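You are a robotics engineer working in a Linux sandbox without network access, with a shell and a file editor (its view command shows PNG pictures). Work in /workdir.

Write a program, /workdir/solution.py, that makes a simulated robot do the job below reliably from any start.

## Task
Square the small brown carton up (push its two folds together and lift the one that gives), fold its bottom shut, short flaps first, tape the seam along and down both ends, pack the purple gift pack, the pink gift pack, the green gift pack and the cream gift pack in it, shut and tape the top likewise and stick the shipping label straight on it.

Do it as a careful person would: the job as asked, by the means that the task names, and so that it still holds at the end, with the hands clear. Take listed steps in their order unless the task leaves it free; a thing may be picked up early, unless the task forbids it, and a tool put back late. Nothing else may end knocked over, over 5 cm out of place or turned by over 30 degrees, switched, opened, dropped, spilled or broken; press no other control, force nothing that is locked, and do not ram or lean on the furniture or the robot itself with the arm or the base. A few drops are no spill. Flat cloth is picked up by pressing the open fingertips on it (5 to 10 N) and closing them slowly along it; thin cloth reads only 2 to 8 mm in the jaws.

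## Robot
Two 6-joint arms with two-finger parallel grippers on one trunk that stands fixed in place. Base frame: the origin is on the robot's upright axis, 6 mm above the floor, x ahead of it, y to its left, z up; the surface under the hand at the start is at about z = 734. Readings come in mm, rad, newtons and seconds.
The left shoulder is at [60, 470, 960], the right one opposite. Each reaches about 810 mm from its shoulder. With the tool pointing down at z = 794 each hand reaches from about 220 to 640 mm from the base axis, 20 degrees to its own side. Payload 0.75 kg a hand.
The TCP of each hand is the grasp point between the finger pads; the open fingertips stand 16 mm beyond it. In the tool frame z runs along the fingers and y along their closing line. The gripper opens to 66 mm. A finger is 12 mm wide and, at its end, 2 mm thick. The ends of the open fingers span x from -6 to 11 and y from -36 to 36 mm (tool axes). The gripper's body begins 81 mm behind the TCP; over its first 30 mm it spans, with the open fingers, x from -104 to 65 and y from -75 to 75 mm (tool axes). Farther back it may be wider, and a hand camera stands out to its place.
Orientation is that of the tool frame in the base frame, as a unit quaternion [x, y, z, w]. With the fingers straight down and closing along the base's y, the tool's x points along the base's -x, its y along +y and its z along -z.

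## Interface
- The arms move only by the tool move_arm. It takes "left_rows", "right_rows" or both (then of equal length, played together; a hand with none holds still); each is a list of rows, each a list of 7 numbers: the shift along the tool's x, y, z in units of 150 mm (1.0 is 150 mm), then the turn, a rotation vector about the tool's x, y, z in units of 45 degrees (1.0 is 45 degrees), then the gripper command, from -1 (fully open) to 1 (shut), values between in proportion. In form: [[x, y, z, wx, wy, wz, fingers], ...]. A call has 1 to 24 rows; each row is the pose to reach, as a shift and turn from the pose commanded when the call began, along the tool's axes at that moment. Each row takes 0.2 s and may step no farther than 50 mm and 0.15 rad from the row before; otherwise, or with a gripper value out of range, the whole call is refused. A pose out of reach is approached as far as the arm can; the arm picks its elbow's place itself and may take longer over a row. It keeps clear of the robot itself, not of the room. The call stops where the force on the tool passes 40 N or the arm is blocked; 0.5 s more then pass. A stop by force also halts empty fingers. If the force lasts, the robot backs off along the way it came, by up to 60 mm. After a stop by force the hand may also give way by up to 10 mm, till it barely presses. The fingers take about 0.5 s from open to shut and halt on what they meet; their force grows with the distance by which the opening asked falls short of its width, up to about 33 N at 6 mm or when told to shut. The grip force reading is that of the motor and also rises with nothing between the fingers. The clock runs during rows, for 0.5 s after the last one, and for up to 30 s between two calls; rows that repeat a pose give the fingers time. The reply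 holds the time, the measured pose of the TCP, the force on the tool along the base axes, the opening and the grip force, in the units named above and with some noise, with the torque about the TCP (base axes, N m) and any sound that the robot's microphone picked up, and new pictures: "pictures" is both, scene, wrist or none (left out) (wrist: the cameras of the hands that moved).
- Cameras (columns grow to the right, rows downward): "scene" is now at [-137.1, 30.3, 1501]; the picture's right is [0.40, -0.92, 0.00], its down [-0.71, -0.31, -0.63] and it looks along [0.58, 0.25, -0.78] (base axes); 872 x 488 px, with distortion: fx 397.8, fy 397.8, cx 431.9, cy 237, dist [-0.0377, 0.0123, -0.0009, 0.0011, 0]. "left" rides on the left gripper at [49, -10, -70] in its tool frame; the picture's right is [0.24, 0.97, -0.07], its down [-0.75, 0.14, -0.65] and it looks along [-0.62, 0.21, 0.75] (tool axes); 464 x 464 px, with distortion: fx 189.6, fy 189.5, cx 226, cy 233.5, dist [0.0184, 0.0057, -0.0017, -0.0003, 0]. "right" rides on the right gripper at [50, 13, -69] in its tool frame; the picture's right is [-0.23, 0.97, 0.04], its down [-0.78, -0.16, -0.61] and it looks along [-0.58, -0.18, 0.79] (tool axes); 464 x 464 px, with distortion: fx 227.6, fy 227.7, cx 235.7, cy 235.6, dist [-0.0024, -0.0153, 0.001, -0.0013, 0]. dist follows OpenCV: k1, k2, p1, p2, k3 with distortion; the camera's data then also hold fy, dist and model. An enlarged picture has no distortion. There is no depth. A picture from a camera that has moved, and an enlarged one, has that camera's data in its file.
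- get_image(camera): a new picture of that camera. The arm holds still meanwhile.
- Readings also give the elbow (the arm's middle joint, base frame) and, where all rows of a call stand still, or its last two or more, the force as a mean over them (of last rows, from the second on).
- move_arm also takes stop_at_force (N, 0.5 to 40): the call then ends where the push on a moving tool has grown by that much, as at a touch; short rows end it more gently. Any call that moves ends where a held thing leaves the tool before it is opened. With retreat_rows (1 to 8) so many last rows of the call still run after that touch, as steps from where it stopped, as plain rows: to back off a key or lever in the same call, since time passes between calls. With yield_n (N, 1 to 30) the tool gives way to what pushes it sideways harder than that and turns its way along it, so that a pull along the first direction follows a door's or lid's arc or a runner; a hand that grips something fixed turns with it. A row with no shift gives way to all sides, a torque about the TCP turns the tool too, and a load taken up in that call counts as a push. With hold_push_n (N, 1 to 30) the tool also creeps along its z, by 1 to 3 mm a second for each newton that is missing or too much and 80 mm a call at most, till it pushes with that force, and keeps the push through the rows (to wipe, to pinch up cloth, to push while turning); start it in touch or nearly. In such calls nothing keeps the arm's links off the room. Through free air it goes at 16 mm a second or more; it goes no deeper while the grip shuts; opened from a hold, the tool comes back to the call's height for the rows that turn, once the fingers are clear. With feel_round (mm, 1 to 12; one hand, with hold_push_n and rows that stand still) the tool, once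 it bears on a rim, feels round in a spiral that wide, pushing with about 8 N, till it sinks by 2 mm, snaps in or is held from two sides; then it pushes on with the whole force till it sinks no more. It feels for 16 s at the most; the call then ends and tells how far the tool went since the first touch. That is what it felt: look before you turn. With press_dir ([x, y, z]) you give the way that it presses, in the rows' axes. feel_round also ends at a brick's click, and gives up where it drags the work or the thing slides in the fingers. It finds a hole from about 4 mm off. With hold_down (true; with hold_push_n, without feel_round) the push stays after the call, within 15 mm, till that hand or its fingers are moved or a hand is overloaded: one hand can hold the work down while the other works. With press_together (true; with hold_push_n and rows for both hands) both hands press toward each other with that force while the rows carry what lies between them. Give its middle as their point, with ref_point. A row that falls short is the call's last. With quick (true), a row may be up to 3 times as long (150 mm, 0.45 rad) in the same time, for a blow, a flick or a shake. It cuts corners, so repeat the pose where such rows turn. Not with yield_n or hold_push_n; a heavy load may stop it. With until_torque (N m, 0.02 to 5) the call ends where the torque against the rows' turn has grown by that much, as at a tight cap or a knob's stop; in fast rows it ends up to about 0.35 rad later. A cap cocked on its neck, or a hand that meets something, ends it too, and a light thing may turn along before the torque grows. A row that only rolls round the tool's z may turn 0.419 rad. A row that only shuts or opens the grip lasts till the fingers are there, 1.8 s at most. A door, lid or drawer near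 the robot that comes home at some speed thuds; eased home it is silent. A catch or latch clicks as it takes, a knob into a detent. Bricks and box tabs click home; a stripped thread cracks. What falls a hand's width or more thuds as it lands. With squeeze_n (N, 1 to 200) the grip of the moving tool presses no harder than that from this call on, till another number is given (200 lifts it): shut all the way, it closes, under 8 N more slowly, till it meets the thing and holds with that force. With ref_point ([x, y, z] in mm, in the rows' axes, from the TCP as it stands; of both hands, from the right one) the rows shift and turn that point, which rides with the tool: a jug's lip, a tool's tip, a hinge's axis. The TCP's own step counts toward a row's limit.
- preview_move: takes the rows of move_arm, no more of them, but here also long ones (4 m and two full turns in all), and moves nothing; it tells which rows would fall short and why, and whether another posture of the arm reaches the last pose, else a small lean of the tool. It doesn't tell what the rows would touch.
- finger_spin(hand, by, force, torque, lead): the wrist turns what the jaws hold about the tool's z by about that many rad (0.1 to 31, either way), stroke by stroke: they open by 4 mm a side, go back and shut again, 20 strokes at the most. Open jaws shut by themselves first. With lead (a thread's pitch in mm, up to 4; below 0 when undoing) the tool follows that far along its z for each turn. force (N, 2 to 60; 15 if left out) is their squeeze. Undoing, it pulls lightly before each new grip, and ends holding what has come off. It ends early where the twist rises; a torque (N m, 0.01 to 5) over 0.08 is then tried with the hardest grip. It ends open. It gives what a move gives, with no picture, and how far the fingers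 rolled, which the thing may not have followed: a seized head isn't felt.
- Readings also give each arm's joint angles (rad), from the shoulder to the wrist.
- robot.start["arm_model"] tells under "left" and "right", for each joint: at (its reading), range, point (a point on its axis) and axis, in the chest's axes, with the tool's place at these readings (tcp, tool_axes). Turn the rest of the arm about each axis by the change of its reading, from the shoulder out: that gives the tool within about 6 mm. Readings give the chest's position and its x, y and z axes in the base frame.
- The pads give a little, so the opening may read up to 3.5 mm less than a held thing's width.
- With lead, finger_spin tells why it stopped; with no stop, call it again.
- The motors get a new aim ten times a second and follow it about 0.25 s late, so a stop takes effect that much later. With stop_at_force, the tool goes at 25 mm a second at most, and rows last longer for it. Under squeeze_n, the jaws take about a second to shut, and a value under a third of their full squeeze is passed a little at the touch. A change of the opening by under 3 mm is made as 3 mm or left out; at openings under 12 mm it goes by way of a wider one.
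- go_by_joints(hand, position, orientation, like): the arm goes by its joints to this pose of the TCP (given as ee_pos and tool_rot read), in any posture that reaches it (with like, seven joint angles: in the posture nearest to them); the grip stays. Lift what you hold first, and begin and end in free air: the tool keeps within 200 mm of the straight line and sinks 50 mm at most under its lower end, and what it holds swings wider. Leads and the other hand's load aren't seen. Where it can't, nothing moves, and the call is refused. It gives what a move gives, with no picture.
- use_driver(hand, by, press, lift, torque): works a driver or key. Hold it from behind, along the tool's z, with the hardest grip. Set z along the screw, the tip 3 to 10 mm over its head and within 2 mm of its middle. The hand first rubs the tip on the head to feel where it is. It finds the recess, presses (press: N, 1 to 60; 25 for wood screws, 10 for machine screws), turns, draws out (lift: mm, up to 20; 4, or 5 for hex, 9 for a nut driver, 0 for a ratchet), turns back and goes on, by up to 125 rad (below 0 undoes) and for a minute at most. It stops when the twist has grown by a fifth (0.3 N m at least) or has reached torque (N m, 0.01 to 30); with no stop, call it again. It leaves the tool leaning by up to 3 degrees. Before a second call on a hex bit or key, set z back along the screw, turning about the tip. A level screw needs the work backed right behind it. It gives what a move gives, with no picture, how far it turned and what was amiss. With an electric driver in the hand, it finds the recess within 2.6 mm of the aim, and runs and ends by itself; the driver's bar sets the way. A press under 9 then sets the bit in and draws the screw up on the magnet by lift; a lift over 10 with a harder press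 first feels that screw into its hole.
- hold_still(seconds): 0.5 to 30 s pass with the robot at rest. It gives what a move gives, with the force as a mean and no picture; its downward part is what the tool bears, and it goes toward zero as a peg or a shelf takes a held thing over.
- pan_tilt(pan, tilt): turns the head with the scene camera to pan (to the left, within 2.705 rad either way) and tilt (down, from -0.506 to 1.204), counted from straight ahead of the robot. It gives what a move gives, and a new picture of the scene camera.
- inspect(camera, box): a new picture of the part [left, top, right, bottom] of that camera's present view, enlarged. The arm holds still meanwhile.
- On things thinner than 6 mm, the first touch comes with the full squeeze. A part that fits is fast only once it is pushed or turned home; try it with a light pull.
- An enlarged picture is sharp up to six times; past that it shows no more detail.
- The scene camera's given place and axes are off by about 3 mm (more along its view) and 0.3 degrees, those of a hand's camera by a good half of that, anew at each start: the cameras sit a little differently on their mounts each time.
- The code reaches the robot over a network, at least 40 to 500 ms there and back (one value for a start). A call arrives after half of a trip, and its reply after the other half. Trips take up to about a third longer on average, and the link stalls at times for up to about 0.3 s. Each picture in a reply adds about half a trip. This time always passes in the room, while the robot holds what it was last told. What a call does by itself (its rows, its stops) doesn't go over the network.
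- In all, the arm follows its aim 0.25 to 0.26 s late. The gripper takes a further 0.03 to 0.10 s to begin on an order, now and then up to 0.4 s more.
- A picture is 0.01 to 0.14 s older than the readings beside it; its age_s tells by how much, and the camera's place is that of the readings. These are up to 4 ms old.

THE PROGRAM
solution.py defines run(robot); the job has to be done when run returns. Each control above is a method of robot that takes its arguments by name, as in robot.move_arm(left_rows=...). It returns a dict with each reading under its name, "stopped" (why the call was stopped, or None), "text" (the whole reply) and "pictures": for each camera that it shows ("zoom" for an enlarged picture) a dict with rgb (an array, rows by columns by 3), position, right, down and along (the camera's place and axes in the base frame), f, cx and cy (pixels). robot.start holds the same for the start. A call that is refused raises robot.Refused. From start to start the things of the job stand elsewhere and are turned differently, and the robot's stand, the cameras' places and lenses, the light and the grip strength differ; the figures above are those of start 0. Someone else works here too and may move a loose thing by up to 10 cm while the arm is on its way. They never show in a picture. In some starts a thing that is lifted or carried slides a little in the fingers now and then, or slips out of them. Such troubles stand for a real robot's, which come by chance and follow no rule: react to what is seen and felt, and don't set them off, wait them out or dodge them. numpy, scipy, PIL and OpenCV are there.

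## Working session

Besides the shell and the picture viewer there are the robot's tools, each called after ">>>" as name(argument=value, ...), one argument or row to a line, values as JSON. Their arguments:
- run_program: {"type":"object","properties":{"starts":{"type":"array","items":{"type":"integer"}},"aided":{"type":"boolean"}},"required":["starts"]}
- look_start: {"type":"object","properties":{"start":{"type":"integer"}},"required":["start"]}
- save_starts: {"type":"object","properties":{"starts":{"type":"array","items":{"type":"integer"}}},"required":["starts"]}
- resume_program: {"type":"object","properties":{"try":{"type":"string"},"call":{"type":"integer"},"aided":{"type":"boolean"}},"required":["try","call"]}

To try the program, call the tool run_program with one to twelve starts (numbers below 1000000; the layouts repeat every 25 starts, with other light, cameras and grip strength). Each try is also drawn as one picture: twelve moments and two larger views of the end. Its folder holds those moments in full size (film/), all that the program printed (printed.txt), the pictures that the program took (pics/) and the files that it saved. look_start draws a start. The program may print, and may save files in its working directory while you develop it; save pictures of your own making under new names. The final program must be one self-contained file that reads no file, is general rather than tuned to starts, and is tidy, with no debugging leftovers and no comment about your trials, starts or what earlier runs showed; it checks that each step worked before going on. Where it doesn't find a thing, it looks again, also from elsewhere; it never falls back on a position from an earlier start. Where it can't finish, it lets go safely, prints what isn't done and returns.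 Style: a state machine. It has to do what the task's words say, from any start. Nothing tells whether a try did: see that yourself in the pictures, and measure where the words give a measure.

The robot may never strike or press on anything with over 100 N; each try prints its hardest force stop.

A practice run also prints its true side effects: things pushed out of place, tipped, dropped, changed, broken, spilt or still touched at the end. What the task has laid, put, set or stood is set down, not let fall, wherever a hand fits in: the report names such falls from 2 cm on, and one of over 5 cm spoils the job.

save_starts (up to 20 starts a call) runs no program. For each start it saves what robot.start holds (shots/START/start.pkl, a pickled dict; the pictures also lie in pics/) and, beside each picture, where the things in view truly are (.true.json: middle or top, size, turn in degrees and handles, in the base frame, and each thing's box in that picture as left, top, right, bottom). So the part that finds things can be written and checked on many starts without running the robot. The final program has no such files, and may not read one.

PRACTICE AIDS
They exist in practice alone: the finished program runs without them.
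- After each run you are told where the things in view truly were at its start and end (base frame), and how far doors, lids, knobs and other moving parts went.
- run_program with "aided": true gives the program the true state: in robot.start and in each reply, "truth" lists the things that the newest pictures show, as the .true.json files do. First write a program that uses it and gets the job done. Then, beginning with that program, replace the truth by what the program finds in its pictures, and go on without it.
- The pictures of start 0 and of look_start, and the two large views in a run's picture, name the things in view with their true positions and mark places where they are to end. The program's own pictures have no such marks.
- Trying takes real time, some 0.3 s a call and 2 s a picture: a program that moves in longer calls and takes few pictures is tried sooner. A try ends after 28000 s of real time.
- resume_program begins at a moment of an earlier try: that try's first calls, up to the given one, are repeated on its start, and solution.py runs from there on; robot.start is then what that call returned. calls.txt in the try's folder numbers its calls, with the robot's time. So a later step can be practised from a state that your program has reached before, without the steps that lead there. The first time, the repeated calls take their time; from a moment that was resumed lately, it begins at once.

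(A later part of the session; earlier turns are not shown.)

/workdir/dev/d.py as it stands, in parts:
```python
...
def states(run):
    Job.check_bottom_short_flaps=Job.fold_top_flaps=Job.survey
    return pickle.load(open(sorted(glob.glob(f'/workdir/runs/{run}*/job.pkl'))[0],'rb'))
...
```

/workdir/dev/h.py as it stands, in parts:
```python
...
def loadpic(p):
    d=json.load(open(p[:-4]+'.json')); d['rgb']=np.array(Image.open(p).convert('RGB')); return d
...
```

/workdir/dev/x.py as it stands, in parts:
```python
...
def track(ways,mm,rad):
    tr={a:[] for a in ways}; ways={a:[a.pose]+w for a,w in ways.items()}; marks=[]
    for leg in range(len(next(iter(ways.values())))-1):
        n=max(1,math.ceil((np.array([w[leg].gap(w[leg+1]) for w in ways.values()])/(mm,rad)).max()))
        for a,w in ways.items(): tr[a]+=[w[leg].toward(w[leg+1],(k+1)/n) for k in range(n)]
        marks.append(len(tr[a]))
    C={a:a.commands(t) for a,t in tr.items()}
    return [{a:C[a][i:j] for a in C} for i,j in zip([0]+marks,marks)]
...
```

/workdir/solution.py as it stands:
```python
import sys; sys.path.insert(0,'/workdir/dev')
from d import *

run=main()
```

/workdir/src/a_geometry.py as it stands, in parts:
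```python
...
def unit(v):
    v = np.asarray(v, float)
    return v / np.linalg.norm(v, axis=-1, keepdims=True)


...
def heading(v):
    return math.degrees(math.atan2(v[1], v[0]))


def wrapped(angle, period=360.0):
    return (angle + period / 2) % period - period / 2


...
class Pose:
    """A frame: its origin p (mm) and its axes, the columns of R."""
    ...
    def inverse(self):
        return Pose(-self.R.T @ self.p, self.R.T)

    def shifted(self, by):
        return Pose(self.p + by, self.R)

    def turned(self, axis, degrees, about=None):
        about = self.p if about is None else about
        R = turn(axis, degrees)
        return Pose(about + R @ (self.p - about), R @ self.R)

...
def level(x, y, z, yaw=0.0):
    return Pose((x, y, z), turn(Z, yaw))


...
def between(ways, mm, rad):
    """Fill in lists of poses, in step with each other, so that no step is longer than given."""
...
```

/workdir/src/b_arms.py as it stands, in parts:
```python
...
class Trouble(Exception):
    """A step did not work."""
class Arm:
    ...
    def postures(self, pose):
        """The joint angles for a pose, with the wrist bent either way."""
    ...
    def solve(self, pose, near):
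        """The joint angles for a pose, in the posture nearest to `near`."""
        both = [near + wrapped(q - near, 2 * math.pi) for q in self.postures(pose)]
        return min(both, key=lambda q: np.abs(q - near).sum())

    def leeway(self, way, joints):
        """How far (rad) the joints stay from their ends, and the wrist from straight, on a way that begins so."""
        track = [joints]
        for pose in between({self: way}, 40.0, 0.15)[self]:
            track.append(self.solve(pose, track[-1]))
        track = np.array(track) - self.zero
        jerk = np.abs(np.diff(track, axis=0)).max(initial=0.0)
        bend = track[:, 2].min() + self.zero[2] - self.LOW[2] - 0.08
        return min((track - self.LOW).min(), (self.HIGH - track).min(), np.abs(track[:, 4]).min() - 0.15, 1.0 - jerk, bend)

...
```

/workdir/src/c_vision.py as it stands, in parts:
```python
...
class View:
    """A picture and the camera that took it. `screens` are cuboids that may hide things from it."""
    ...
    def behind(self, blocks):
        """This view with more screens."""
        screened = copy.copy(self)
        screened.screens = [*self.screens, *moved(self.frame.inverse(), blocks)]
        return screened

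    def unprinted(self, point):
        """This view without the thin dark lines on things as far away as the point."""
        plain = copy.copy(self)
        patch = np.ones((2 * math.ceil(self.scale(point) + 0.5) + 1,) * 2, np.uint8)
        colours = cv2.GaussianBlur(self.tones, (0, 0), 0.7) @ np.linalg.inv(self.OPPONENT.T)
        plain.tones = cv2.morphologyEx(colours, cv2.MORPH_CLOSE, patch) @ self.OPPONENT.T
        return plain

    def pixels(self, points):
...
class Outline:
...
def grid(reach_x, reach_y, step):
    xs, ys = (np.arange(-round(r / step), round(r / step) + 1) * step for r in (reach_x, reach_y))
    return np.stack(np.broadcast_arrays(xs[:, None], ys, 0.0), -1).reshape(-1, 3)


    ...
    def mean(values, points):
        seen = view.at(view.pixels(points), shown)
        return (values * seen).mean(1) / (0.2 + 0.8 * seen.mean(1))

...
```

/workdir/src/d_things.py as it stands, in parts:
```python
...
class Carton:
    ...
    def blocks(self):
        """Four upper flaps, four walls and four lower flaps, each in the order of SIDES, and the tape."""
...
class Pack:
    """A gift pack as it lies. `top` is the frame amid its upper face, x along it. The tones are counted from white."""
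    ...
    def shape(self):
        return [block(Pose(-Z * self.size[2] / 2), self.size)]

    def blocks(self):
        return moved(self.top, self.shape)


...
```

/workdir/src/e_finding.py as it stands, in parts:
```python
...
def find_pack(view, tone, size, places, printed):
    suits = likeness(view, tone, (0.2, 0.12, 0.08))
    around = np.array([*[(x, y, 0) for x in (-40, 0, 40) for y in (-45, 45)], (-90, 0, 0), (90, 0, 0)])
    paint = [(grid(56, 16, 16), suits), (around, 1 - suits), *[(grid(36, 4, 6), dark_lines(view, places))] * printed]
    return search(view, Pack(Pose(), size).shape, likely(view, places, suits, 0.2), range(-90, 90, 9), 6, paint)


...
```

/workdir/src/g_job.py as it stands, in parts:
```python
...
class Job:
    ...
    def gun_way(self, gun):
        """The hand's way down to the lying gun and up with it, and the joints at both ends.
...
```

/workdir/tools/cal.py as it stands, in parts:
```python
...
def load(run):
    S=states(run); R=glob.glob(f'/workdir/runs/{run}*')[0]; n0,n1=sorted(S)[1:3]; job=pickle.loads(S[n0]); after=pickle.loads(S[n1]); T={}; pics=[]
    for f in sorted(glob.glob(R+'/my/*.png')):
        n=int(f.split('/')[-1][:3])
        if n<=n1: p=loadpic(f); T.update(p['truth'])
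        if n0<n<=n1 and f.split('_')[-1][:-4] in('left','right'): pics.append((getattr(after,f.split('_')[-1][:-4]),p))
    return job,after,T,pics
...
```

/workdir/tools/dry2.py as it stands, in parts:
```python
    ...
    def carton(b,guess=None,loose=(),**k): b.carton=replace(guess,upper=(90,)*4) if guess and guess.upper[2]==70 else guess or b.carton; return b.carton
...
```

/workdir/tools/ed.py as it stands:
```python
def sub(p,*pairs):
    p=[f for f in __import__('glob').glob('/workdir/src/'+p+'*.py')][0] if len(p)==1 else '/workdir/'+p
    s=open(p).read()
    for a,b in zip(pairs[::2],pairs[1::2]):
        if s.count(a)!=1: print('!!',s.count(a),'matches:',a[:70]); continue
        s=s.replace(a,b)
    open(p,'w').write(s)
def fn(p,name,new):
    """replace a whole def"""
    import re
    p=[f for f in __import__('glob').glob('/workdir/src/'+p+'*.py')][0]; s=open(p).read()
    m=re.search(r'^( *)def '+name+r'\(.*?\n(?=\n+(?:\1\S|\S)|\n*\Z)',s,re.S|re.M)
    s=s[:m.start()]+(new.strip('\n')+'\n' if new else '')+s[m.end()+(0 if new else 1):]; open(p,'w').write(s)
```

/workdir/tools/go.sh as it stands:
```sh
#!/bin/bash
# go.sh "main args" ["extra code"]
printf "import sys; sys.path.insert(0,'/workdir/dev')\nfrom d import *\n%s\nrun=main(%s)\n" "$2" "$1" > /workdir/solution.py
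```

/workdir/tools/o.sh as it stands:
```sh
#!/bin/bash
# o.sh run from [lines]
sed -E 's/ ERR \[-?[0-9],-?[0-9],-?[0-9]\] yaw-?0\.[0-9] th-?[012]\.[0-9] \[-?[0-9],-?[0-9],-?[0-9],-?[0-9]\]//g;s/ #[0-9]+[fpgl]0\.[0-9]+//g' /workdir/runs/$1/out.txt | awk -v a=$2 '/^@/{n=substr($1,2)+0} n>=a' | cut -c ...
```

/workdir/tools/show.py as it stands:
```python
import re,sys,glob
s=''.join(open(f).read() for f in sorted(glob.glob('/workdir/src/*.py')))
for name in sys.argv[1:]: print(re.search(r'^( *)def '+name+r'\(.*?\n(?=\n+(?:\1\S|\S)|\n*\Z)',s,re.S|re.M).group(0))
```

```bash
cd /workdir && cat > /tmp/g.py <<'EOF'
import sys; sys.path.insert(0,'/workdir/dev'); from d import *
st=pickle.load(open('/workdir/shots/44/start.pkl','rb'))
r=Arm('right',st)
gun=level(383,-334,762,-53)@Pose((37,10,0))
outward = unit((gun @ Gun.HANDLE - r.shoulder) * (X + Y))
print(I(gun@Gun.HANDLE),heading(outward))
for lean,swing in ((2,0),(8,0),(8,-50),(14,-50)):
    hand = (gun @ Gun.GRIP).turned(outward, lean, gun @ Gun.HANDLE)
    way = [hand.shifted(gun.R @ by) for by in ((-8, 0, 70), (-8, 0, 4), (0, 0, 0))]
    way += [gun.turned(Z, -swing * part) @ Gun.GRIP.turned(X, roll, Gun.RIM).shifted(lift * Z) for part, roll, lift in ((0.2, 28, 0), (0.5, 52, 0), (1, 58, 120))]
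    q=r.postures(way[0])[1]; print(lean,swing,round(r.leeway(way,q),2),end=' ')
    for p in way: q=r.solve(p,q); print(I(np.degrees(q)),end='')
    print()
print(I(np.degrees(r.LOW)),I(np.degrees(r.HIGH)))
EOF
python3 /tmp/g.py; grep -m3 -n "zero" runs/129_start44/out.txt | cut -c1-300; W=220 tools/o.sh 129_start44 0 14
```

```text
[345,-315,761] 28.530220090218766
2 0 -0.66 [31,10,125,-180,-45,84][31,21,127,-180,-32,84][29,21,127,-180,-32,82][27,12,150,-196,10,96][20,26,165,-193,62,86][18,-21,167,-213,27,110]
8 0 -0.66 [27,10,125,-171,-45,74][27,21,127,-169,-33,70][25,22,127,-169,-32,69][27,12,150,-196,10,96][20,26,165,-193,62,86][18,-21,167,-213,27,110]
8 -50 0.0 [27,10,125,-171,-45,74][27,21,127,-169,-33,70][25,22,127,-169,-32,69][19,11,151,-231,14,116][-15,24,156,-254,52,89][-26,8,134,-305,76,125]
14 -50 0.03 [23,11,125,-163,-46,64][23,21,127,-159,-35,58][22,22,126,-159,-34,57][19,11,151,-231,14,116][-15,24,156,-254,52,89][-26,8,134,-305,76,125]
[-175,-104,13,-175,-105,-175] [175,70,178,175,125,175]
survey: the purple gift pack is not to be seen
@0 survey F11 3s #7S0.70
@14 survey F6 5s #19S0.71 #22TUMBLED0.68[219,451,780][138,48,35] #31S0.83 #33S0.84
@33 calibrate_arms F8 9s #53cal0.68 [ 1.6 1.3 -1. -4.1 -1.7 1.9] [ 0.2 1.3 -0.8 -2.9 0.3 -4.9][12,1,2] #55S0.71
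@55 clear_gun F0 1s #57S0.84
@57 clear_packs F8 6s #59S0.71 #71S0.83 #73S0.84 #76TUMBLED0.75[239,462,766][144,49,35] #80S0.77/0.77[8,-1,0]
@92 place_carton F13 4s #96S0.69 #105S0.64 #115S0.84 #117S0.84
@117 open_carton F24 0s #121S0.66
@148 check_opened F5 1s #151Ly0.68 th18
@151 stand_carton F6 0s
@158 check_standing F4 3s #160C0.67 [384,50,868] yaw-2.4 th14.1 [0,0,1,-1]
@160 square_carton F15 2s #165C0.75 [383,50,868] yaw-2.4 th14.2 [0,0,0,0] #174C0.74 [383,8,868] yaw3.1 th89.0 [1,0,0,0]
@174 fold_bottom_short_flaps F25 0s
@182 turn_carton F14 1s #185C0.73 [387,9,868] yaw1.2 th87.7 [89,101,-1,1] #193C0.76 [394,-24,868] yaw64.5 th87.8 [102,102,0,1]
```

```bash
cd /workdir && python3 tools/show.py between; cat > /tmp/e.py <<'EOF'
import sys; sys.path.insert(0,'tools')
from ed import *
fn('g','gun_way','''    def gun_way(self, gun):
        """The hand's way down to the lying gun and up with it, and the joints at both ends.

        Lifted level, the gun would turn in the fingers; so it is first rolled up on its roller's rim. Where the wrist
        needs it, the gun is swung round meanwhile, or even before, on the bench."""
        outward = unit((gun @ Gun.HANDLE - self.right.shoulder) * (X + Y))
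        for early, lean, swing in itertools.product((0, 0.5, 1), range(2, 15, 2), (0, -20, -40, -60, -80, 25, 50, 75)):
            hand = (gun @ Gun.GRIP).turned(outward, lean, gun @ Gun.HANDLE)
            way = [hand.shifted(gun.R @ by) for by in ((-8, 0, 70), (-8, 0, 4), (0, 0, 0))]
            way += [hand.turned(Z, swing * early, gun.p)] if early else []
            way += [gun.turned(Z, swing * max(early, part)) @ Gun.GRIP.turned(X, roll, Gun.RIM).shifted(lift * Z)
                    for part, roll, lift in ((0.2, 28, 0), (0.5, 52, 0), (1, 58, 120))]
            first, last = (self.right.postures(pose)[1] for pose in (way[0], way[-1]))
            if self.right.leeway(way, first) > 0.03 and self.right.leeway(way[::-1], last) > 0.03:
                return way, first, last
        raise Trouble("the tape gun's place is out of reach")
''')
EOF
python3 /tmp/e.py
cat > tools/gunmap.py <<'EOF'
import sys; sys.path.insert(0,'/workdir/dev'); from d import *
st=pickle.load(open('/workdir/shots/44/start.pkl','rb'))
class R: start=st
j=Job(R()); r=j.right
def code(gun):
    try: way,f,l=j.gun_way(gun)
    except Trouble: return '  --  '
    q=f; t=[q]
    for p in between({r:way},20,.05)[r]: t.append(r.solve(p,t[-1]))
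    t=np.array(t); sw=wrapped((way[-1]@Gun.GRIP.inverse()).yaw-gun.yaw)
    return f"{'E' if len(way)>6 else ' '}{sw:+3.0f}{'!' if t[:,4].max()>-0.15 else ' '} "
for zero in ([0.2,1.3,-0.8,-2.9,0.3,-4.9],[0,0,0,4,3,4]):
  r.zero=np.radians(zero); print('yaw      ',*[f'{y:5d} ' for y in range(-75,91,15)])
  for x,y in itertools.product((330,400,520),(-230,-330,-450)):
    print(x,y,*[code(level(x,y,762,yaw)@Pose((37,10,0))) for yaw in range(-75,91,15)])
  print(code(level(383,-334,762,-53)@Pose((37,10,0))))
EOF
python3 tools/gunmap.py
```

```text
def between(ways, mm, rad):
    """Fill in lists of poses, in step with each other, so that no step is longer than given."""
    tracks = {key: [] for key in ways}
    for legs in zip(*(zip(way, way[1:]) for way in ways.values())):
        count = max(1, math.ceil((np.array([a.gap(b) for a, b in legs]) / (mm, rad)).max()))
        for track, (a, b) in zip(tracks.values(), legs):
            track += [a.toward(b, (k + 1) / count) for k in range(count)]
    return tracks

yaw         -75    -60    -45    -30    -15      0     15     30     45     60     75     90 
330 -230   --   E+75   E+50    +50     +0     +0     +0     +0     +0     +0    -20    -40  
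330 -330 E+75   E+75    +75     +0     +0     +0     +0     +0     +0    -20    -20    -40  
330 -450 E+50    +50     +0     +0     +0     +0     +0     +0    -20    -40    -40    -80  
400 -230 E+50   E+75    +75     +0     +0     +0     +0     +0     +0    -20    -40    -40  
400 -330 E+75   E+50    +25     +0     +0     +0     +0     +0    -20    -20    -40    -60  
400 -450  +75    +25     +0     +0     +0     +0     +0    -20    -20    -40    -60    -60  
520 -230 E+75   E+50    +50     +0     +0     +0     +0     +0    -20    -40    -60    -80  
520 -330 E+75    +50     +0     +0     +0     +0     +0    -20    -20    -40    -80   E-60  
520 -450  +75     +0     +0     +0     +0     +0    -20    -20    -40    -60    -80   E-80  
 +75  
yaw         -75    -60    -45    -30    -15      0     15     30     45     60     75     90 
330 -230   --   E+75   E+50    +50     +0     +0     +0     +0     +0    -20    -20    -40  
330 -330 E+75   E+50    +50     +0     +0     +0     +0     +0     +0    -20    -40    -40  
330 -450 E+50    +25     +0     +0     +0     +0     +0    -20    -20    -40    -80   E-80  
400 -230   --     --    +75     +0     +0     +0     +0     +0     +0    -20    -40    -40  
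400 -330 E+75   E+50    +25     +0     +0     +0     +0     +0    -20    -40    -40    -60  
400 -450  +75     +0     +0     +0     +0     +0     +0    -20    -40    -40    -80   E-80  
520 -230   --   E+50    +50     +0     +0     +0     +0     +0    -20    -40    -60   E-60  
520 -330   --    +50     +0     +0     +0     +0     +0    -20    -20    -40    -80     --  
520 -450  +50     +0     +0     +0     +0     +0    -20    -20    -40    -60   E-60     --  
 +75  
```

```bash
cd /workdir && cat > /tmp/g.py <<'EOF'
import sys; sys.path.insert(0,'/workdir/dev'); from d import *
st=pickle.load(open('/workdir/shots/44/start.pkl','rb'))
class R: start=st
j=Job(R()); r=j.right; r.zero=np.radians([0.2,1.3,-0.8,-2.9,0.3,-4.9])
for x,y,yaw in ((383,-334,-53),(391,-271,-13),(419,-409,-28),(454,-318,-19),(376,-403,-21)):
    way,f,l=j.gun_way(level(x,y,762,yaw)@Pose((37,10,0))); t=[f]
    for p in between({r:way},20,.05)[r]: t.append(r.solve(p,t[-1]))
    t=np.degrees(t); print(x,y,yaw,len(way),I(t.min(0)),I(t.max(0)),I(t[-1]), round(math.degrees(math.acos(-way[2].R[2,2]))))
EOF
python3 /tmp/g.py; W=120 tools/o.sh 129_start44 193 8
```

```text
383 -334 -53 6 [-23,10,110,-174,-93,-81] [28,25,153,-65,-11,77] [-22,23,110,-140,-93,-57] 4
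391 -271 -13 6 [-4,1,123,-173,-58,-79] [32,26,146,-82,-22,40] [-4,1,145,-101,-58,-50] 5
419 -409 -28 6 [-30,2,128,-176,-64,-78] [11,26,145,-94,-23,36] [-30,2,143,-110,-64,-52] 3
454 -318 -19 6 [-11,7,115,-174,-59,-70] [21,28,136,-89,-26,36] [-11,7,136,-103,-59,-47] 5
376 -403 -21 6 [-35,0,137,-175,-70,-81] [12,25,148,-103,-21,30] [-35,0,146,-118,-70,-55] 3
@193 fold_bottom_long_flaps F13 1s #204C0.71 [396,-21,868] yaw63.9 th88.6 [101,103,90,43]
@204 hold_lid F20 1s #217C0.70 [394,-23,868] yaw64.0 th88.4 [90,89,90,90]
take_gun: the tape gun's place is out of reach
@217 take_gun F18 1s #218C0.71 [394,-23,868] yaw64.1 th88.3 [90,90,88,90] #221S0.84
take_gun: the tape gun's place is out of reach
@222 take_gun F19 1s #223C0.69 [394,-23,868] yaw64.1 th88.3 [89,90,90,90] #226S0.83
take_gun: the tape gun's place is out of reach
@227 take_gun F18 1s #228C0.68 [395,-23,867] yaw64.0 th88.4 [89,90,90,90] #231S0.83
```

```bash
cd /workdir && cat > /tmp/e.py <<'EOF'
import sys; sys.path.insert(0,'tools')
from ed import *
sub('b','def leeway(self, way, joints):','def leeway(self, way, joints, straight=0.15):','np.abs(track[:, 4]).min() - 0.15','np.abs(track[:, 4]).min() - straight')
sub('g','if self.right.leeway(way, first) > 0.03 and self.right.leeway(way[::-1], last) > 0.03:','if self.right.leeway(way, first) > 0.03 and self.right.leeway(way[:2:-1], last, straight=0.3) > 0:')
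EOF
python3 /tmp/e.py; python3 /tmp/g.py; python3 tools/gunmap.py
```

```text
383 -334 -53 7 [-26,8,125,-174,-76,-91] [28,24,156,-73,-17,77] [-26,8,134,-125,-76,-55] 4
391 -271 -13 6 [-4,1,123,-173,-58,-79] [32,26,146,-82,-22,40] [-4,1,145,-101,-58,-50] 5
419 -409 -28 6 [-30,2,128,-176,-64,-78] [11,26,145,-94,-23,36] [-30,2,143,-110,-64,-52] 3
454 -318 -19 6 [-11,7,115,-174,-59,-70] [21,28,136,-89,-26,36] [-11,7,136,-103,-59,-47] 5
376 -403 -21 6 [-35,0,137,-175,-70,-81] [12,25,148,-103,-21,30] [-35,0,146,-118,-70,-55] 3
yaw         -75    -60    -45    -30    -15      0     15     30     45     60     75     90 
330 -230   --   E+50   E+75    +75    +25     +0     +0     +0     +0     +0    -20    -40  
330 -330 E+50   E+75    +75     +0     +0     +0     +0     +0     +0    -20    -20    -40  
330 -450 E+75    +50     +0     +0     +0     +0     +0     +0    -20    -40    -40    -80  
400 -230   --   E+50   E+50    +50     +0     +0     +0     +0     +0    -20    -40    -40  
400 -330 E+50   E+75    +75     +0     +0     +0     +0     +0    -20    -20    -40    -60  
400 -450 E+75    +25     +0     +0     +0     +0     +0    -20    -20    -40    -60    -60  
520 -230 E+50   E+75    +75     +0     +0     +0     +0     +0    -20    -40    -60    -80  
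520 -330 E+75   E+50    +25     +0     +0     +0     +0    -20    -20    -40    -80   E-60  
520 -450 E+50    +50     +0     +0     +0     +0    -20    -20    -40    -60    -80   E-80  
E+50  
yaw         -75    -60    -45    -30    -15      0     15     30     45     60     75     90 
330 -230   --     --   E+50    +50     +0     +0     +0     +0     +0    -20    -20    -40  
330 -330   --   E+75    +50     +0     +0     +0     +0     +0     +0    -20    -40    -40  
330 -450 E+50    +25     +0     +0     +0     +0     +0    -20    -20    -40    -80   E-80  
400 -230   --     --   E+50    +50     +0     +0     +0     +0     +0    -20    -40    -40  
400 -330 E+75   E+50    +50     +0     +0     +0     +0     +0    -20    -40    -40    -60  
400 -450  +75     +0     +0     +0     +0     +0     +0    -20    -40    -40    -80   E-80  
520 -230   --   E+50    +50     +0     +0     +0     +0     +0    -20    -40    -60   E-60  
520 -330   --    +75     +0     +0     +0     +0     +0    -20    -20    -40    -80     --  
520 -450 E+50    +25     +0     +0     +0     +0    -20    -20    -40    -60   E-60     --  
 +75  
```

```bash
cd /workdir && tools/go.sh "resume=('129_start44',217),until='flip_carton',hook=fresh" "from x1 import *"
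```

```text
(no output)
```

>>> resume_program(
  try="129_start44",
  call=217,
)

```text
start 44: the program ran to its end; ended at 589 s after 59 calls; force stops 0; side effects: none; picture: runs/130_start44/film.png
truly, at the start (base frame, mm): small brown carton middle [421.0, 93.0, 733.0], turned -104.0 degrees; purple gift pack middle [230.0, 465.0, 749.0], turned 85.0 degrees; small brown carton inside top [378.0, 104.0, 820.0], turned -104.0 degrees; pink gift pack middle [418.0, 347.0, 749.0], turned -101.0 degrees; green gift pack middle [541.0, 399.0, 749.0], turned 65.0 degrees; cream gift pack middle [325.0, 361.0, 749.0], turned 62.0 degrees; shipping label middle [589.0, -218.0, 806.0], turned -99.0 degrees; small brown carton back wall middle [380.0, -71.0, 743.0], turned to 178.0 degrees (shut 90.0, open 0.0); small brown carton back bottom flap middle [289.0, -48.0, 743.0], turned to 0.0 degrees (shut 90.0, open 0.0); small brown carton back top flap middle [471.0, -94.0, 743.0], turned to 0.0 degrees (shut 90.0, open 0.0); small brown carton front bottom flap middle [330.0, 116.0, 733.0], turned to 0.0 degrees (shut 90.0, open 0.0); small brown carton left wall middle [430.0, 127.0, 740.0], turned to 2.0 degrees (shut 90.0, open 0.0); small brown carton left bottom flap middle [343.0, 149.0, 740.0], turned to 0.0 degrees (shut 90.0, open 0.0); small brown carton front top flap middle [512.0, 70.0, 733.0], turned to 0.0 degrees (shut 90.0, open 0.0); small brown carton left top flap middle [517.0, 105.0, 740.0], turned to 0.0 degrees (shut 90.0, open 0.0); label feeder middle [615.0, -222.0, 769.0], turned -99.0 degrees
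truly, at the end (base frame, mm): small brown carton middle [348.0, -97.0, 868.0], turned -26.0 degrees; purple gift pack middle [275.0, 495.0, 749.0], turned 92.0 degrees; small brown carton inside top [386.0, -19.0, 912.0], turned -26.0 degrees; pink gift pack middle [418.0, 347.0, 749.0], turned -101.0 degrees; green gift pack middle [541.0, 399.0, 749.0], turned 65.0 degrees; cream gift pack middle [325.0, 361.0, 749.0], turned 62.0 degrees; shipping label middle [589.0, -218.0, 806.0], turned -99.0 degrees; red tape gun middle [385.0, -342.0, 760.0], turned -54.0 degrees; white liner pad middle [432.0, -639.0, 744.0], turned -85.0 degrees; small brown carton front bottom flap middle [367.0, -58.0, 918.0], turned to 90.3 degrees (shut 90.0, open 0.0)
truly, parts that move: small brown carton back wall turns from 90 (shut) to 0 (open) degrees: 178 at the start, 48.2 to 178 on the way, 91.7 at the end; small brown carton back bottom flap turns from 90 (shut) to 0 (open) degrees: 0 at the start, 0 to 90.1 on the way, 90.1 at the end; small brown carton back top flap turns from 90 (shut) to 0 (open) degrees: 0 at the start, -1.2 to 0.9 on the way, 0.1 at the end; small brown carton front bottom flap turns from 90 (shut) to 0 (open) degrees: 0 at the start, -0.4 to 90.5 on the way, 90.3 at the end; small brown carton left wall turns from 90 (shut) to 0 (open) degrees: 2 at the start, 2 to 131.8 on the way, 88.3 at the end; small brown carton left bottom flap turns from 90 (shut) to 0 (open) degrees: 0 at the start, -0.4 to 162.6 on the way, 94.5 at the end; small brown carton front top flap turns from 90 (shut) to 0 (open) degrees: 0 at the start, 0 to 2.7 on the way, 1.4 at the end; small brown carton left top flap turns from 90 (shut) to 0 (open) degrees: 0 at the start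, 0 to 0 on the way, 0 at the end
```

```bash
cd /workdir && W=260 tools/o.sh 130_start44 0 12; cat dev/d.py | head -120
```

```text
   #223 swing
@217 take_gun F19 2s #218C0.70 [394,-23,868] yaw64.1 th88.3 [90,90,88,90] #221S0.81 #225S0.88/0.88[0,-2,0] #231H0.82[-2,-1,-4][0,-5,0] #232B-2,0.87
@232 lay_tape F20 0s
@253 put_gun_back F18 0s
   #263 swing
@260 check_gun_back F6 1s #266S0.83
@266 check_tape F15 2s #267C0.67 [395,-22,867] yaw64.2 th88.3 [90,90,90,90] #267C0.56 [395,-22,867] yaw64.1 th88.4 [90,90,27,65] #268C0.68 [395,-22,867] yaw64.1 th88.4 [90,91,90,90] #269T========= #270C0.70 [396,-22,867] yaw64.2 th88.3 [90,90,90,90] #270T=# #2
@276 END ['pack the purple gift pack']
"""harness for the real program: logs calls, pictures, fits and pickles the job at each state"""
import sys,time,copyreg,traceback; sys.path.insert(0,'/workdir/dev')
import h
from h import *
class Tap:
    def __init__(s,robot,n=0):
        s.r=robot; s.start=robot.start; s.Refused=robot.Refused; s.n=n; s.T={}; s.new={}; s.job=None; s.full=open('full.txt','w',buffering=1); os.makedirs('my',exist_ok=True); s.peak=0; s.pics=True
    def __reduce__(s): return (int,())
    def __getattr__(s,name):
        def f(**k):
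            fr=[x for x in traceback.extract_stack() if x.filename.endswith('g_job.py')]
            r=getattr(s.r,name)(**k); s.n+=1; arms=s.job.rig.arms
            if 'left_ee_pos' in r:
                for a in arms: a.read(r); s.peak=max(s.peak,np.linalg.norm(a.force))
            if r.get('pictures'): s.new={t['name']:t for t in r.get('truth') or []}; s.T.update(s.new)
            for n,c in r.get('pictures',{}).items() if s.pics else ():
                Image.fromarray(c['rgb']).save(f'my/{s.n:03d}_{n}.png',compress_level=1)
                json.dump({**{a:(b.tolist() if hasattr(b,'tolist') else b) for a,b in c.items() if a!='rgb'},'shift':s.job.eyes.shift.tolist(),'state':getattr(s.job.state,'__name__',''),'arms':{a.side:dict(p=a.reading.p.tolist(),R=a.reading.R.tolist(),q=a.joints.tolist(),w=a.width,off=a.camera_offset.tolist()) for a in arms},'truth':s.new},open(f'my/{s.n:03d}_{n}.json','w'))
            print(f"#{s.n} L{fr[-1].lineno if fr else 0} {name}",*[f"{a.side[0]} p{I(a.pose.p)} F{I(a.force)} w{a.width} s{a.squeeze:.0f} q{I(np.degrees(a.joints))}" for a in arms if a.side+'_rows' in k or k.get('hand')==a.side],file=s.full)
            if name not in('inspect','get_image'):
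                ex=[l[:160] for l in r['text'].split('\n') if not l.startswith(('time_s','left_','right_','chest','head pan','left joints allow','right joints allow','stops so far'))]
                if ex:
                    print('   !!',ex,file=s.full); ex=[l for l in ex if 'as much as was asked' not in l and not re.fullmatch('heard:( rip,?| snap,?)+',l)]
                    if ex: print(f'   #{s.n} L{fr[-1].lineno if fr else 0} !!',*[re.sub(r'\(the readings.*|; the commanded.*|, approached as far as the arm can','',l) for l in ex])
            if name=='go_by_joints': print(f'   #{s.n} swing')
            return r
        return f
NOTE=[]
def watch(tap):
    def wrap(name,fmt):
        f=getattr(h,name); f=getattr(f,'inner',f)
        def g(*a,**k):
            r=f(*a,**k)
            try: NOTE.append(f'#{tap.n}'+fmt(r,*a))
            except Exception as e: NOTE.append(f'#{tap.n}{name}?{type(e).__name__}')
            return r
        g.inner=f; setattr(h,name,g)
    def near(F):
        c=[(np.linalg.norm(F@o-vec(*t['centre'])),F@o-t['centre']) for n,t in tap.new.items() if 'centre' in t and 'goal' not in n for o in [vec(-37,-10,0) if 'gun' in n else vec(0,0,-t['size'][2]/2) if 'pack' in n else vec(0,0,0)]]
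        c=[x for x in c if x[0]<60]
        return I(min(c,key=lambda x:x[0])[1]) if c else ''
    def cart(r,*a):
        o=f'C{r[1]:.2f} '+cstr(r[0])
        if 'small brown carton' in tap.new:
            t=truecarton(tap.new,r[0]); e=np.abs(np.r_[r[0].frame.p-t.frame.p,2*wrapped(r[0].frame.yaw-t.frame.yaw),r[0].corner-t.corner,(vec(*r[0].upper)-t.upper)*.7])
            o=f'C{r[1]:.2f}'+(I(r[0].upper) if a[3] else '')+(f'th{t.corner:.0f}' if abs(t.corner-90)>4 else '')+(' ERR '+cstr(r[0],t) if e.max()>9 else '')
        return o
    def held(r,views,shape,frame,pivot,*a):
        d=frame.inverse()@r[0]; o=f'H{r[1]:.2f}{I(d@pivot-pivot)}{I(np.degrees(rotvec(d.R)))}'
        if len(shape)>1 and 'red tape gun' in tap.new: o+='rollerErr'+I(r[0]@Gun.ROLLER-truegun(tap.new['red tape gun'],r[0])@(Gun.ROLLER+(37,10,0)))
        return o+(near(r[0]) if len(shape)==1 else '')
    wrap('find_tape',lambda r,*a:'T'+''.join('.<>#'[a+2*b] for a,b in r).replace('#####','='))
    wrap('label_stands_out',lambda r,*a:f'X{r:.2f}'); wrap('find_stuck_label',lambda r,v,p:f'X{r[1]:.2f}{I((p.inverse()@r[0]).p)}yaw{(p.inverse()@r[0]).yaw:.1f}')
    wrap('find_band',lambda r,*a:f'B{r[0]},{r[1]:.2f}'); wrap('find_carton',cart); wrap('find_held',held)
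    wrap('slide',lambda r,*a:f'S{r[1]:.2f}'+near(r[0]))
    wrap('find_tumbled_pack',lambda r,*a:f'TUMBLED{r[1]:.2f}{I(r[0].top.p)}{I(r[0].size)}')
    st=getattr(Bench.still_there,'inner',Bench.still_there)
    def still(b,arm,shape,frame,**k):
        n=len(NOTE); r=None
        try: r=st(b,arm,shape,frame,**k); return r
        finally: NOTE[n:]=[NOTE[n+7]+'/'+max(NOTE[n:]).split('S')[1]+(I((frame.inverse()@r).p) if r else '')] if len(NOTE)>n+7 else NOTE[n:]
    still.inner=st; Bench.still_there=still
    wrap('find_lying_carton',lambda r,*a:f'Ly{r[2]:.2f} th{r[1]:.0f}'+near(r[0]))
    wrap('calibrate',lambda r,*a:f'cal{r[2]:.2f} '+' '.join(str(np.degrees(z)).replace('  ',' ') for z in r[0].values())+I(r[1]))
    for n in('find_flat_carton','find_pack','find_gun','find_label'): wrap(n,lambda r,*a,n=n:f'{n[5]}{r[0]:.2f}')
def states(run):
    Job.check_bottom_short_flaps=Job.fold_top_flaps=Job.survey
    return pickle.load(open(sorted(glob.glob(f'/workdir/runs/{run}*/job.pkl'))[0],'rb'))
def main(resume=None,until=None,hook=None):
    def run(robot):
        sys.stdout=open('out.txt','w',buffering=1); tap=Tap(robot,resume[1] if resume else 0); log={}
        if resume:
            log={k:v for k,v in states(resume[0]).items() if k<=tap.n}; job=pickle.loads(log[tap.n]); job.rig.robot=tap
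        else: job=Job(tap)
        job.__dict__.setdefault('piles',[0.,0.]); job.bench.packs={c:p if isinstance(p,Pack) else Pack(p,job.bench.pack_size) for c,p in job.bench.packs.items()}
        tap.job=job; watch(tap); job.bench.__dict__.setdefault('gape',2.0)
        try:
            if hook: hook(job)
            while True:
                w=job.eyes.wide
                if w: job.eyes.wide=copy.copy(w); job.eyes.wide.tones=None
                log[tap.n]=pickle.dumps(job); job.eyes.wide=w; pickle.dump(log,open('job.pkl','wb'))
                if not job.state or job.state.__name__==until or sum(job.failures.values())>getattr(job,'most',6): break
                n,name,t0=tap.n,job.state.__name__,time.process_time(); tap.peak=0; NOTE.clear()
                try: job.step()
                finally: print(f'@{n} {name} F{tap.peak:.0f} {time.process_time()-t0:.0f}s',*NOTE)
            print(f'@{tap.n} END',job.to_do[:1])
        except Exception: print(traceback.format_exc()[-900:])
    return run
def wristview(p):
    """the view that Eyes.wrist gave for a logged picture"""
    c=loadpic(p); side=p[:-4].split('_')[-1]; A=c['arms'][side]; arm=Arm(side,pickle.load(open('/workdir/shots/0/start.pkl','rb'))); arm.motors=np.array(A['q']); arm.width=A['w']
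    return View(c,arm.pose@Pose(A['off'])@Pose(A['p'],A['R']).inverse(),arm.finger_blocks()),c,arm
```

```bash
cd /workdir && cat src/c_vision.py; python3 tools/show.py find_pack; cat tools/packs.py; ls runs/129_start44/my | head -40 | tr '\n' ' '
```

```text
# ---------------------------------------------------------------- pictures

class View:
    """A picture and the camera that took it. `screens` are cuboids that may hide things from it."""

    OPPONENT = np.array([[0.33, 0.34, 0.33], [1.5, -1.5, 0.0], [0.5, 0.5, -1.0]], np.float32)

    def __init__(self, picture, correction=Pose(), screens=()):
        axes = np.column_stack([picture["right"], picture["down"], picture["along"]])
        self.frame = correction @ Pose(picture["position"], axes)
        self.focal = vec(picture["f"], picture.get("fy", picture["f"]))
        self.centre = vec(picture["cx"], picture["cy"])
        self.dist = np.array(picture.get("dist", np.zeros(5)), float)
        self.tones = np.log(picture["rgb"].astype(np.float32) + 12) @ self.OPPONENT.T
        self.size = vec(*self.tones.shape[1::-1])
        self.screens = moved(self.frame.inverse(), screens)

    def behind(self, blocks):
        """This view with more screens."""
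        screened = copy.copy(self)
        screened.screens = [*self.screens, *moved(self.frame.inverse(), blocks)]
        return screened

    def unprinted(self, point):
        """This view without the thin dark lines on things as far away as the point."""
        plain = copy.copy(self)
        patch = np.ones((2 * math.ceil(self.scale(point) + 0.5) + 1,) * 2, np.uint8)
        colours = cv2.GaussianBlur(self.tones, (0, 0), 0.7) @ np.linalg.inv(self.OPPONENT.T)
        plain.tones = cv2.morphologyEx(colours, cv2.MORPH_CLOSE, patch) @ self.OPPONENT.T
        return plain

    def pixels(self, points):
        seen = (points - self.frame.p) @ self.frame.R
        x, y = (np.clip(seen[..., k] / np.maximum(seen[..., 2], 1.0), -1.6, 1.6) for k in (0, 1))
        k1, k2, p1, p2, k3 = self.dist
        r = x * x + y * y
        gain = 1 + r * (k1 + r * (k2 + r * k3))
        bent = [x * gain + 2 * p1 * x * y + p2 * (r + 2 * x * x), y * gain + 2 * p2 * x * y + p1 * (r + 2 * y * y)]
        return np.stack(bent, -1) * self.focal + self.centre

    def holds(self, pixels):
        return np.all((pixels > 4) & (pixels < self.size - 5), axis=-1)

    def scale(self, points):
        """Pixels to a millimetre at these points."""
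        return self.focal[0] / np.maximum((points - self.frame.p) @ self.frame.R[:, 2], 1.0)

    def at(self, pixels, image=None):
        image = self.tones if image is None else image
        flat = pixels.reshape(-1, 2).astype(np.float32)
        padded = np.resize(flat, (len(flat) // 1024 + 1, 1024, 2))
        values = cv2.remap(image, padded, None, cv2.INTER_LINEAR, borderMode=cv2.BORDER_REPLICATE)
        return values.reshape(-1, *image.shape[2:])[:len(flat)].reshape(pixels.shape[:-1] + image.shape[2:])

    def sees(self, points, blocks=()):
        """Which points lie in the picture with nothing in front of them."""
        free = self.holds(self.pixels(points))
        for solid in [*blocks, *moved(self.frame, self.screens)]:
            halves = np.linalg.norm(solid[:, :3], axis=0)
            if halves.min() > 0:
                back, bound = solid[:, :3] / halves ** 2, 1 - 0.4 / halves
                start, ray = (points - solid[:, 3]) @ back, (self.frame.p - points) @ back + 1e-9
                ends = np.stack([(-bound - start) / ray, (bound - start) / ray])
                free &= np.maximum(ends.min(0).max(-1), 0) > np.minimum(ends.max(0).min(-1), 1)
        return free

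    def hidden(self):
        """An image that is 1 where a screen stands."""
        image = np.zeros(self.tones.shape[:2], np.float32)
        for solid in moved(self.frame, self.screens):
            corners = CORNERS @ solid.T
            if ((corners - self.frame.p) @ self.frame.R[:, 2]).min() > 0:
                cv2.fillConvexPoly(image, cv2.convexHull(self.pixels(corners).astype(np.int32)), 1.0)
        return image

    def strips(self, segments, count):
        """Pixels along each segment, and the step of one millimetre across it."""
        ends = self.pixels(segments)
        run = ends[..., 1, :] - ends[..., 0, :] + 1e-6
        parts = (np.arange(count)[:, None] + 0.5) / count
        across = unit(run)[..., ::-1] * (1, -1) * self.scale(segments.mean(-2))[..., None]
        return ends[..., :1, :] + parts * run[..., None, :], across

    def contrast(self, segments, blurred, width):
        """From 0 to 1: how plainly the picture has an edge along each segment."""
        along, across = self.strips(segments, 3)
        side = width * across[..., None, :]
        step = np.linalg.norm((self.at(along + side, blurred) - self.at(along - side, blurred)).mean(-2), axis=-1)
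        return step / (step + 0.12) * self.holds(along[..., 1, :])

    def edges(self, segments, reach):
        """For each segment the edge within `reach` mm: its pixel, the way across it and its strength."""
        along, across = self.strips(segments, 16)
        offsets = np.linspace(-1, 1, 41) * (reach + 2 / np.linalg.norm(across, axis=-1, keepdims=True))
        profile = self.at(along[:, None] + offsets[:, :, None, None] * across[:, None, None]).mean(2)
        slope = np.linalg.norm(ndimage.gaussian_filter1d(profile, 2.0, axis=1, order=1, mode="nearest"), axis=-1)
        best = (slope * np.exp(-np.linspace(-1, 1, 41) ** 2)).argmax(1)
        rows = np.arange(len(best))
        for _ in range(4):
            near = np.clip(best[:, None] + (-1, 0, 1), 0, 40)
            best = near[rows, slope[rows[:, None], near].argmax(1)]
        step = 7 * slope[rows, best]
        return along.mean(1) + offsets[rows, best, None] * across, across, step ** 2 / (step ** 2 + 0.05 ** 2)


class Outline:
    """The pieces of some cuboids' edges that a view shows."""

    def __init__(self, view, blocks, piece=24.0):
        owners, ends = [], []
        for index, solid in enumerate(blocks):
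            halves = np.linalg.norm(solid[:, :3], axis=0)
            corners = ((-1, -1), (-1, 1), (1, -1), (1, 1)) if halves.min() > 0 else ((0, 0),)
            for axis in np.flatnonzero(halves > 3):
                cuts = np.linspace(-1, 1, max(1, round(2 * halves[axis] / piece)) + 1)
                pieces = [[(a, *corner), (b, *corner)] for a, b in zip(cuts, cuts[1:]) for corner in corners]
                ends.append(np.roll(pieces, axis, -1))
                owners += [index] * len(pieces)
        self.owners, self.ends = np.array(owners), np.insert(np.concatenate(ends), 3, 1.0, axis=-1)
        segments = self.of(blocks)
        seen = view.sees(segments.mean(1), blocks)
        sight = unit(segments.mean(1) - view.frame.p)
        seen &= np.abs((unit(segments[:, 1] - segments[:, 0]) * sight).sum(1)) < 0.95
        self.owners, self.ends = self.owners[seen], self.ends[seen]

    def of(self, blocks):
        return np.einsum("kij,kej->kei", np.asarray(blocks)[self.owners], self.ends)


def grid(reach_x, reach_y, step):
    xs, ys = (np.arange(-round(r / step), round(r / step) + 1) * step for r in (reach_x, reach_y))
    return np.stack(np.broadcast_arrays(xs[:, None], ys, 0.0), -1).reshape(-1, 3)


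def search(view, shape, places, yaws, step, paint=()):
    """Where among the places, and how turned, a shape best matches a picture: the score and the frame.

    The score is that of its edges, times that of `paint`: pairs of the shape's points and an image of
    how well each pixel would suit them. What is hidden counts little."""
    middle = places.mean(0)
    blurred = cv2.GaussianBlur(view.tones, (0, 0), max(0.6, 0.35 * step * view.scale(middle)))
    shown = 1 - cv2.dilate(view.hidden(), None, iterations=round(step * view.scale(middle)))
    bare = copy.copy(view)
    bare.screens = []

    def mean(values, points):
        seen = view.at(view.pixels(points), shown)
        return (values * seen).mean(1) / (0.2 + 0.8 * seen.mean(1))

    best = []
    for yaw in yaws:
        frame, shifts, scores = level(*middle, yaw), places - middle, np.ones(len(places))
        for points, image in paint:
            spots = frame @ points + shifts[:, None]
            scores *= mean(view.at(view.pixels(spots), image), spots)
        shifts, scores = (values[scores >= 0.4 * scores.max()] for values in (shifts, scores))
        segments = Outline(bare, moved(frame, shape), 40.0).of(moved(frame, shape)) + shifts[:, None, None]
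        scores *= mean(view.contrast(segments, blurred, 0.7 * step), segments.mean(-2)) / (1 + 4 / segments.shape[1])
        best.append((scores.max(), frame.shifted(shifts[scores.argmax()])))
    return max(best, key=lambda found: found[0])


def fit(views, build, guess, spread, reaches=(7.0, 4.0, 2.0, 1.2), head_start=0.0):
    """Adjust the numbers that `build` turns into cuboids till their edges lie on those of the pictures.

    Gives the numbers and the share of the edges that were found."""
    guess, spread = np.array(guess, float), np.array(spread, float)
    numbers = guess + head_start
    for reach in reaches:
        blocks = build(numbers)
        outlines = [(view, Outline(view, blocks)) for view in views]
        found = [(view, line, *view.edges(line.of(blocks), reach)) for view, line in outlines if len(line.owners)]
        if not found:
            return numbers, 0.0
        weights = np.concatenate([f[4] for f in found])

        def misses(trial):
            built = np.asarray(build(trial))
            return np.concatenate([((view.pixels(line.of(built)).mean(1) - spot) * across).sum(1) / (across ** 2).sum(1)
                                   for view, line, spot, across, _ in found])

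        miss = misses(numbers)
        slopes = np.column_stack([(misses(numbers + nudge) - miss) / 0.01 for nudge in np.diag(0.01 * spread)])
        change = np.zeros(len(numbers))
        for _ in range(12):
            trust = weights / ((0.35 * reach) ** 2 + (miss + slopes @ change) ** 2)
            change = np.linalg.solve(slopes.T * trust @ slopes + np.eye(len(change)),
                                     (guess - numbers) / spread - slopes.T @ (trust * miss))
        numbers = numbers + change * spread
    return numbers, (weights * (np.abs(misses(numbers)) < reach)).sum() / (len(weights) + 3)

def find_pack(view, tone, size, places, printed):
    suits = likeness(view, tone, (0.2, 0.12, 0.08))
    around = np.array([*[(x, y, 0) for x in (-40, 0, 40) for y in (-45, 45)], (-90, 0, 0), (90, 0, 0)])
    paint = [(grid(56, 16, 16), suits), (around, 1 - suits), *[(grid(36, 4, 6), dark_lines(view, places))] * printed]
    return search(view, Pack(Pose(), size).shape, likely(view, places, suits, 0.2), range(-90, 90, 9), 6, paint)

import re,glob,sys,numpy as np
rows=[]
for R in sorted(glob.glob('/workdir/runs/*_start*')):
    if int(R.split('/')[-1][:3])<int(sys.argv[1]): continue
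    try: L=[l for l in open(R+'/full.txt') if l[0]=='#']
    except FileNotFoundError: continue
    for a,b,c,d in zip(L,L[1:],L[2:],L[3:]):
        if 'get_image' in a and all(' l p[' in x and ' r p[' not in x for x in(b,c,d)):
            g=lambda l:(eval(re.search(r' p(\[.*?\])',l)[1]),eval(re.search(r' F(\[.*?\])',l)[1]),float(re.search(r' w([\d.]+)',l)[1]),eval(re.search(r' q(\[.*?\])',l)[1]))
            B,C,D=g(b),g(c),g(d)
            if B[2]>63 and C[2]<62 and B[0][2]<815: rows.append((B[0],R[14:],b.split()[0],B[1],C[2],D[2],180-B[3][1]-B[3][2]-B[3][4]))
rows.sort(key=lambda r:r[0][0]); print(len(rows))
for r in rows:
    if r[0][0]>600 or r[0][0]<275 or r[3][2]>7 or abs(r[4]-r[5])>1.5: print(*r)
005_scene.json 005_scene.png 006_scene.json 006_scene.png 007_zoom.json 007_zoom.png 008_scene.json 008_scene.png 009_scene.json 009_scene.png 010_scene.json 010_scene.png 011_scene.json 011_scene.png 012_scene.json 012_scene.png 017_scene.json 017_scene.png 018_scene.json 018_scene.png 019_zoom.json 019_zoom.png 020_scene.json 020_scene.png 021_scene.json 021_scene.png 022_zoom.json 022_zoom.png 023_scene.json 023_scene.png 024_scene.json 024_scene.png 025_zoom.json 025_zoom.png 026_scene.json 026_scene.png 027_zoom.json 027_zoom.png 028_scene.json 028_scene.png 
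```

```bash
cd /workdir && sed -n '/^class Eyes/,/^def /p' src/e_finding.py src/f_bench.py | head -70; python3 tools/show.py likeness likely dark_lines; cat > /tmp/p.py <<'EOF'
import sys; sys.path.insert(0,'/workdir/dev'); from d import *
R='/workdir/runs/129_start44/my/'
j=pickle.loads(states('129_start44')[33]); b=j.bench
for n in ('008','021'):
  v=View(loadpic(R+n+'_scene.png'))
  places = grid(290, 420, 6) + (490, 230, b.table + Pack.SIZE[2])
  for scr in ([],[box((100,178),(-800,800),(780,833))]):
    for printed in (True,False):
        s,top=find_pack(v.behind(b.carton.blocks()+scr), b.white+Pack.TONES['purple'],Pack.SIZE,places,printed)
        z=View(loadpic(R+'022_zoom.png')).behind(scr).unprinted(top.p)
        p,sh=(measure_pack if printed else find_tumbled_pack)(z,Pack(top,Pack.SIZE),b.table)
        print(n,len(scr),printed,f'{s:.2f}',I(top.p),round(top.yaw),f'-> {sh:.2f}',I(p.top.p),round(p.top.yaw),I(p.size))
print(v.at(v.pixels(vec(230,465,766)+grid(10,50,10))).mean(0)-b.white,Pack.TONES['purple'])
a=cv2.imread(R+'021_scene.png'); z=cv2.imread(R+'022_zoom.png'); z=cv2.resize(z,(int(z.shape[1]*488/z.shape[0]),488)); cv2.imwrite('/workdir/v/a.png',np.hstack([a[:,:500],z]))
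EOF
python3 /tmp/p.py
```

```text
class Eyes:
    """The cameras' pictures as views in the frame that the arms work in."""

    AHEAD, ASIDE = (0.0, 0.87), ((0.35, 0.8), (-0.35, 0.8))

    def __init__(self, rig):
        self.rig = rig
        self.shift = np.zeros(3)
        self.wide = None

    def view(self, picture):
        platform = moved(Pose(self.shift + 8 * X), Rig.PLATFORM)
        return View(picture, Pose(self.shift), [*platform, *self.rig.left.blocks(), *self.rig.right.blocks()])

    def scene(self, head=None):
        reply = self.rig.call("pan_tilt", pan=head[0], tilt=head[1]) if head else self.rig.call("get_image", camera="scene")
        self.wide = self.view(reply["pictures"]["scene"])
        return self.wide

    def close(self, blocks, margin=40.0):
        """An enlarged view of some cuboids."""
        corners = np.concatenate([CORNERS @ solid.T for solid in blocks])
        pixels, margin = self.wide.pixels(corners), margin * self.wide.scale(corners.mean(0))
        low = np.clip(pixels.min(0) - margin, 0, self.wide.size - 40)
        high = np.clip(pixels.max(0) + margin, low + 30, self.wide.size - 1)
        return self.view(self.rig.call("inspect", camera="scene", box=[int(v) for v in (*low, *high)])["pictures"]["zoom"])

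    def wrist(self, arm):
        picture = self.rig.call("get_image", camera=arm.side)["pictures"][arm.side]
        return View(picture, arm.pose @ Pose(arm.camera_offset) @ arm.reading.inverse(), arm.finger_blocks())

    def seek(self, name, finder):
        """What the finder finds in the scene; where it finds nothing, the head turns to look again."""
        found = finder(self.scene())
        for head in self.ASIDE:
            if found is None:
                found = finder(self.scene(head))
                self.scene(self.AHEAD)
        if found is None:
            raise Trouble(f"the {name} is not to be seen")
        return found


class Bench:
    """What is known of the bench and the things on it. The see_ methods bring it up to date."""

    USUAL_HEIGHT = 738.0
    SIDE_WALL = box((-400, 1000), (600, 700), (600, 1700))

    def __init__(self, eyes):
        self.eyes = eyes
        self.table, self.gape = self.USUAL_HEIGHT, 2.0
        self.white = self.base = self.carton = self.gun = self.label = None
        self.packs, self.pack_size = {}, Pack.SIZE

    def pack_blocks(self, but=None):
        return [solid for colour, pack in self.packs.items() if colour != but for solid in pack.blocks()]

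    def neighbours(self, pack=None):
        """Cuboids for all that stands round the carton, or round the pack of that colour."""
        blocks = [Rig.PLATFORM, self.SIDE_WALL, *self.pack_blocks(but=pack), *(self.carton.blocks() if pack else [])]
        if self.gun:
            blocks += moved(self.gun, Gun.BULK)
        if self.label:
            back_row = box((self.label.p[0] + 130, 1200), (-900, 900), (600, self.table + 330))
            blocks += [*moved(self.label, Label.FEEDER), back_row]
        return blocks

    def obstacles(self):
        top = box((100, 1000), (-900, 900), (600, self.table))
def likeness(view, tone, spread):
    apart = (cv2.GaussianBlur(view.tones, (0, 0), 1.2) - tone) / spread
    return np.exp(-0.5 * (apart ** 2).sum(-1)).astype(np.float32)

def likely(view, places, image, share=0.4):
    """Those places round which the image is strong."""
    strength = view.at(view.pixels(places), cv2.GaussianBlur(image, (0, 0), 12 * view.scale(places.mean(0))))
    return places[strength >= share * strength.max()]

def dark_lines(view, places):
    """An image that is strong near thin dark lines, such as slots and print."""
    patch = np.ones((2 * round(6 * view.scale(places.mean(0))) + 1,) * 2, np.uint8)
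    lines = cv2.morphologyEx(cv2.GaussianBlur(view.tones[..., 0], (0, 0), 0.6), cv2.MORPH_BLACKHAT, patch)
    return 0.15 + ramp(cv2.dilate(lines, patch), 0.08, 0.3)

008 0 True 0.14 [232,470,764] 81 -> 0.43 [227,466,764] 85 [135,49,34]
008 0 False 0.13 [232,458,764] 81 -> 0.53 [216,442,793] 85 [138,35,48]
008 1 True 0.10 [232,470,764] -90 -> 0.77 [227,461,764] -95 [144,47,35]
008 1 False 0.11 [232,464,764] -90 -> 0.69 [220,451,779] -94 [138,48,35]
021 0 True 0.12 [232,470,764] 81 -> 0.43 [227,466,764] 85 [135,49,34]
021 0 False 0.12 [232,470,764] 81 -> 0.52 [218,443,790] 84 [138,35,48]
021 1 True 0.11 [226,458,764] -90 -> 0.77 [227,461,764] -95 [144,48,35]
021 1 False 0.11 [226,458,764] -90 -> 0.69 [220,451,779] -94 [138,48,35]
[-0.6  0.3 -0.4] (-0.3, 0.23, -0.34)
```

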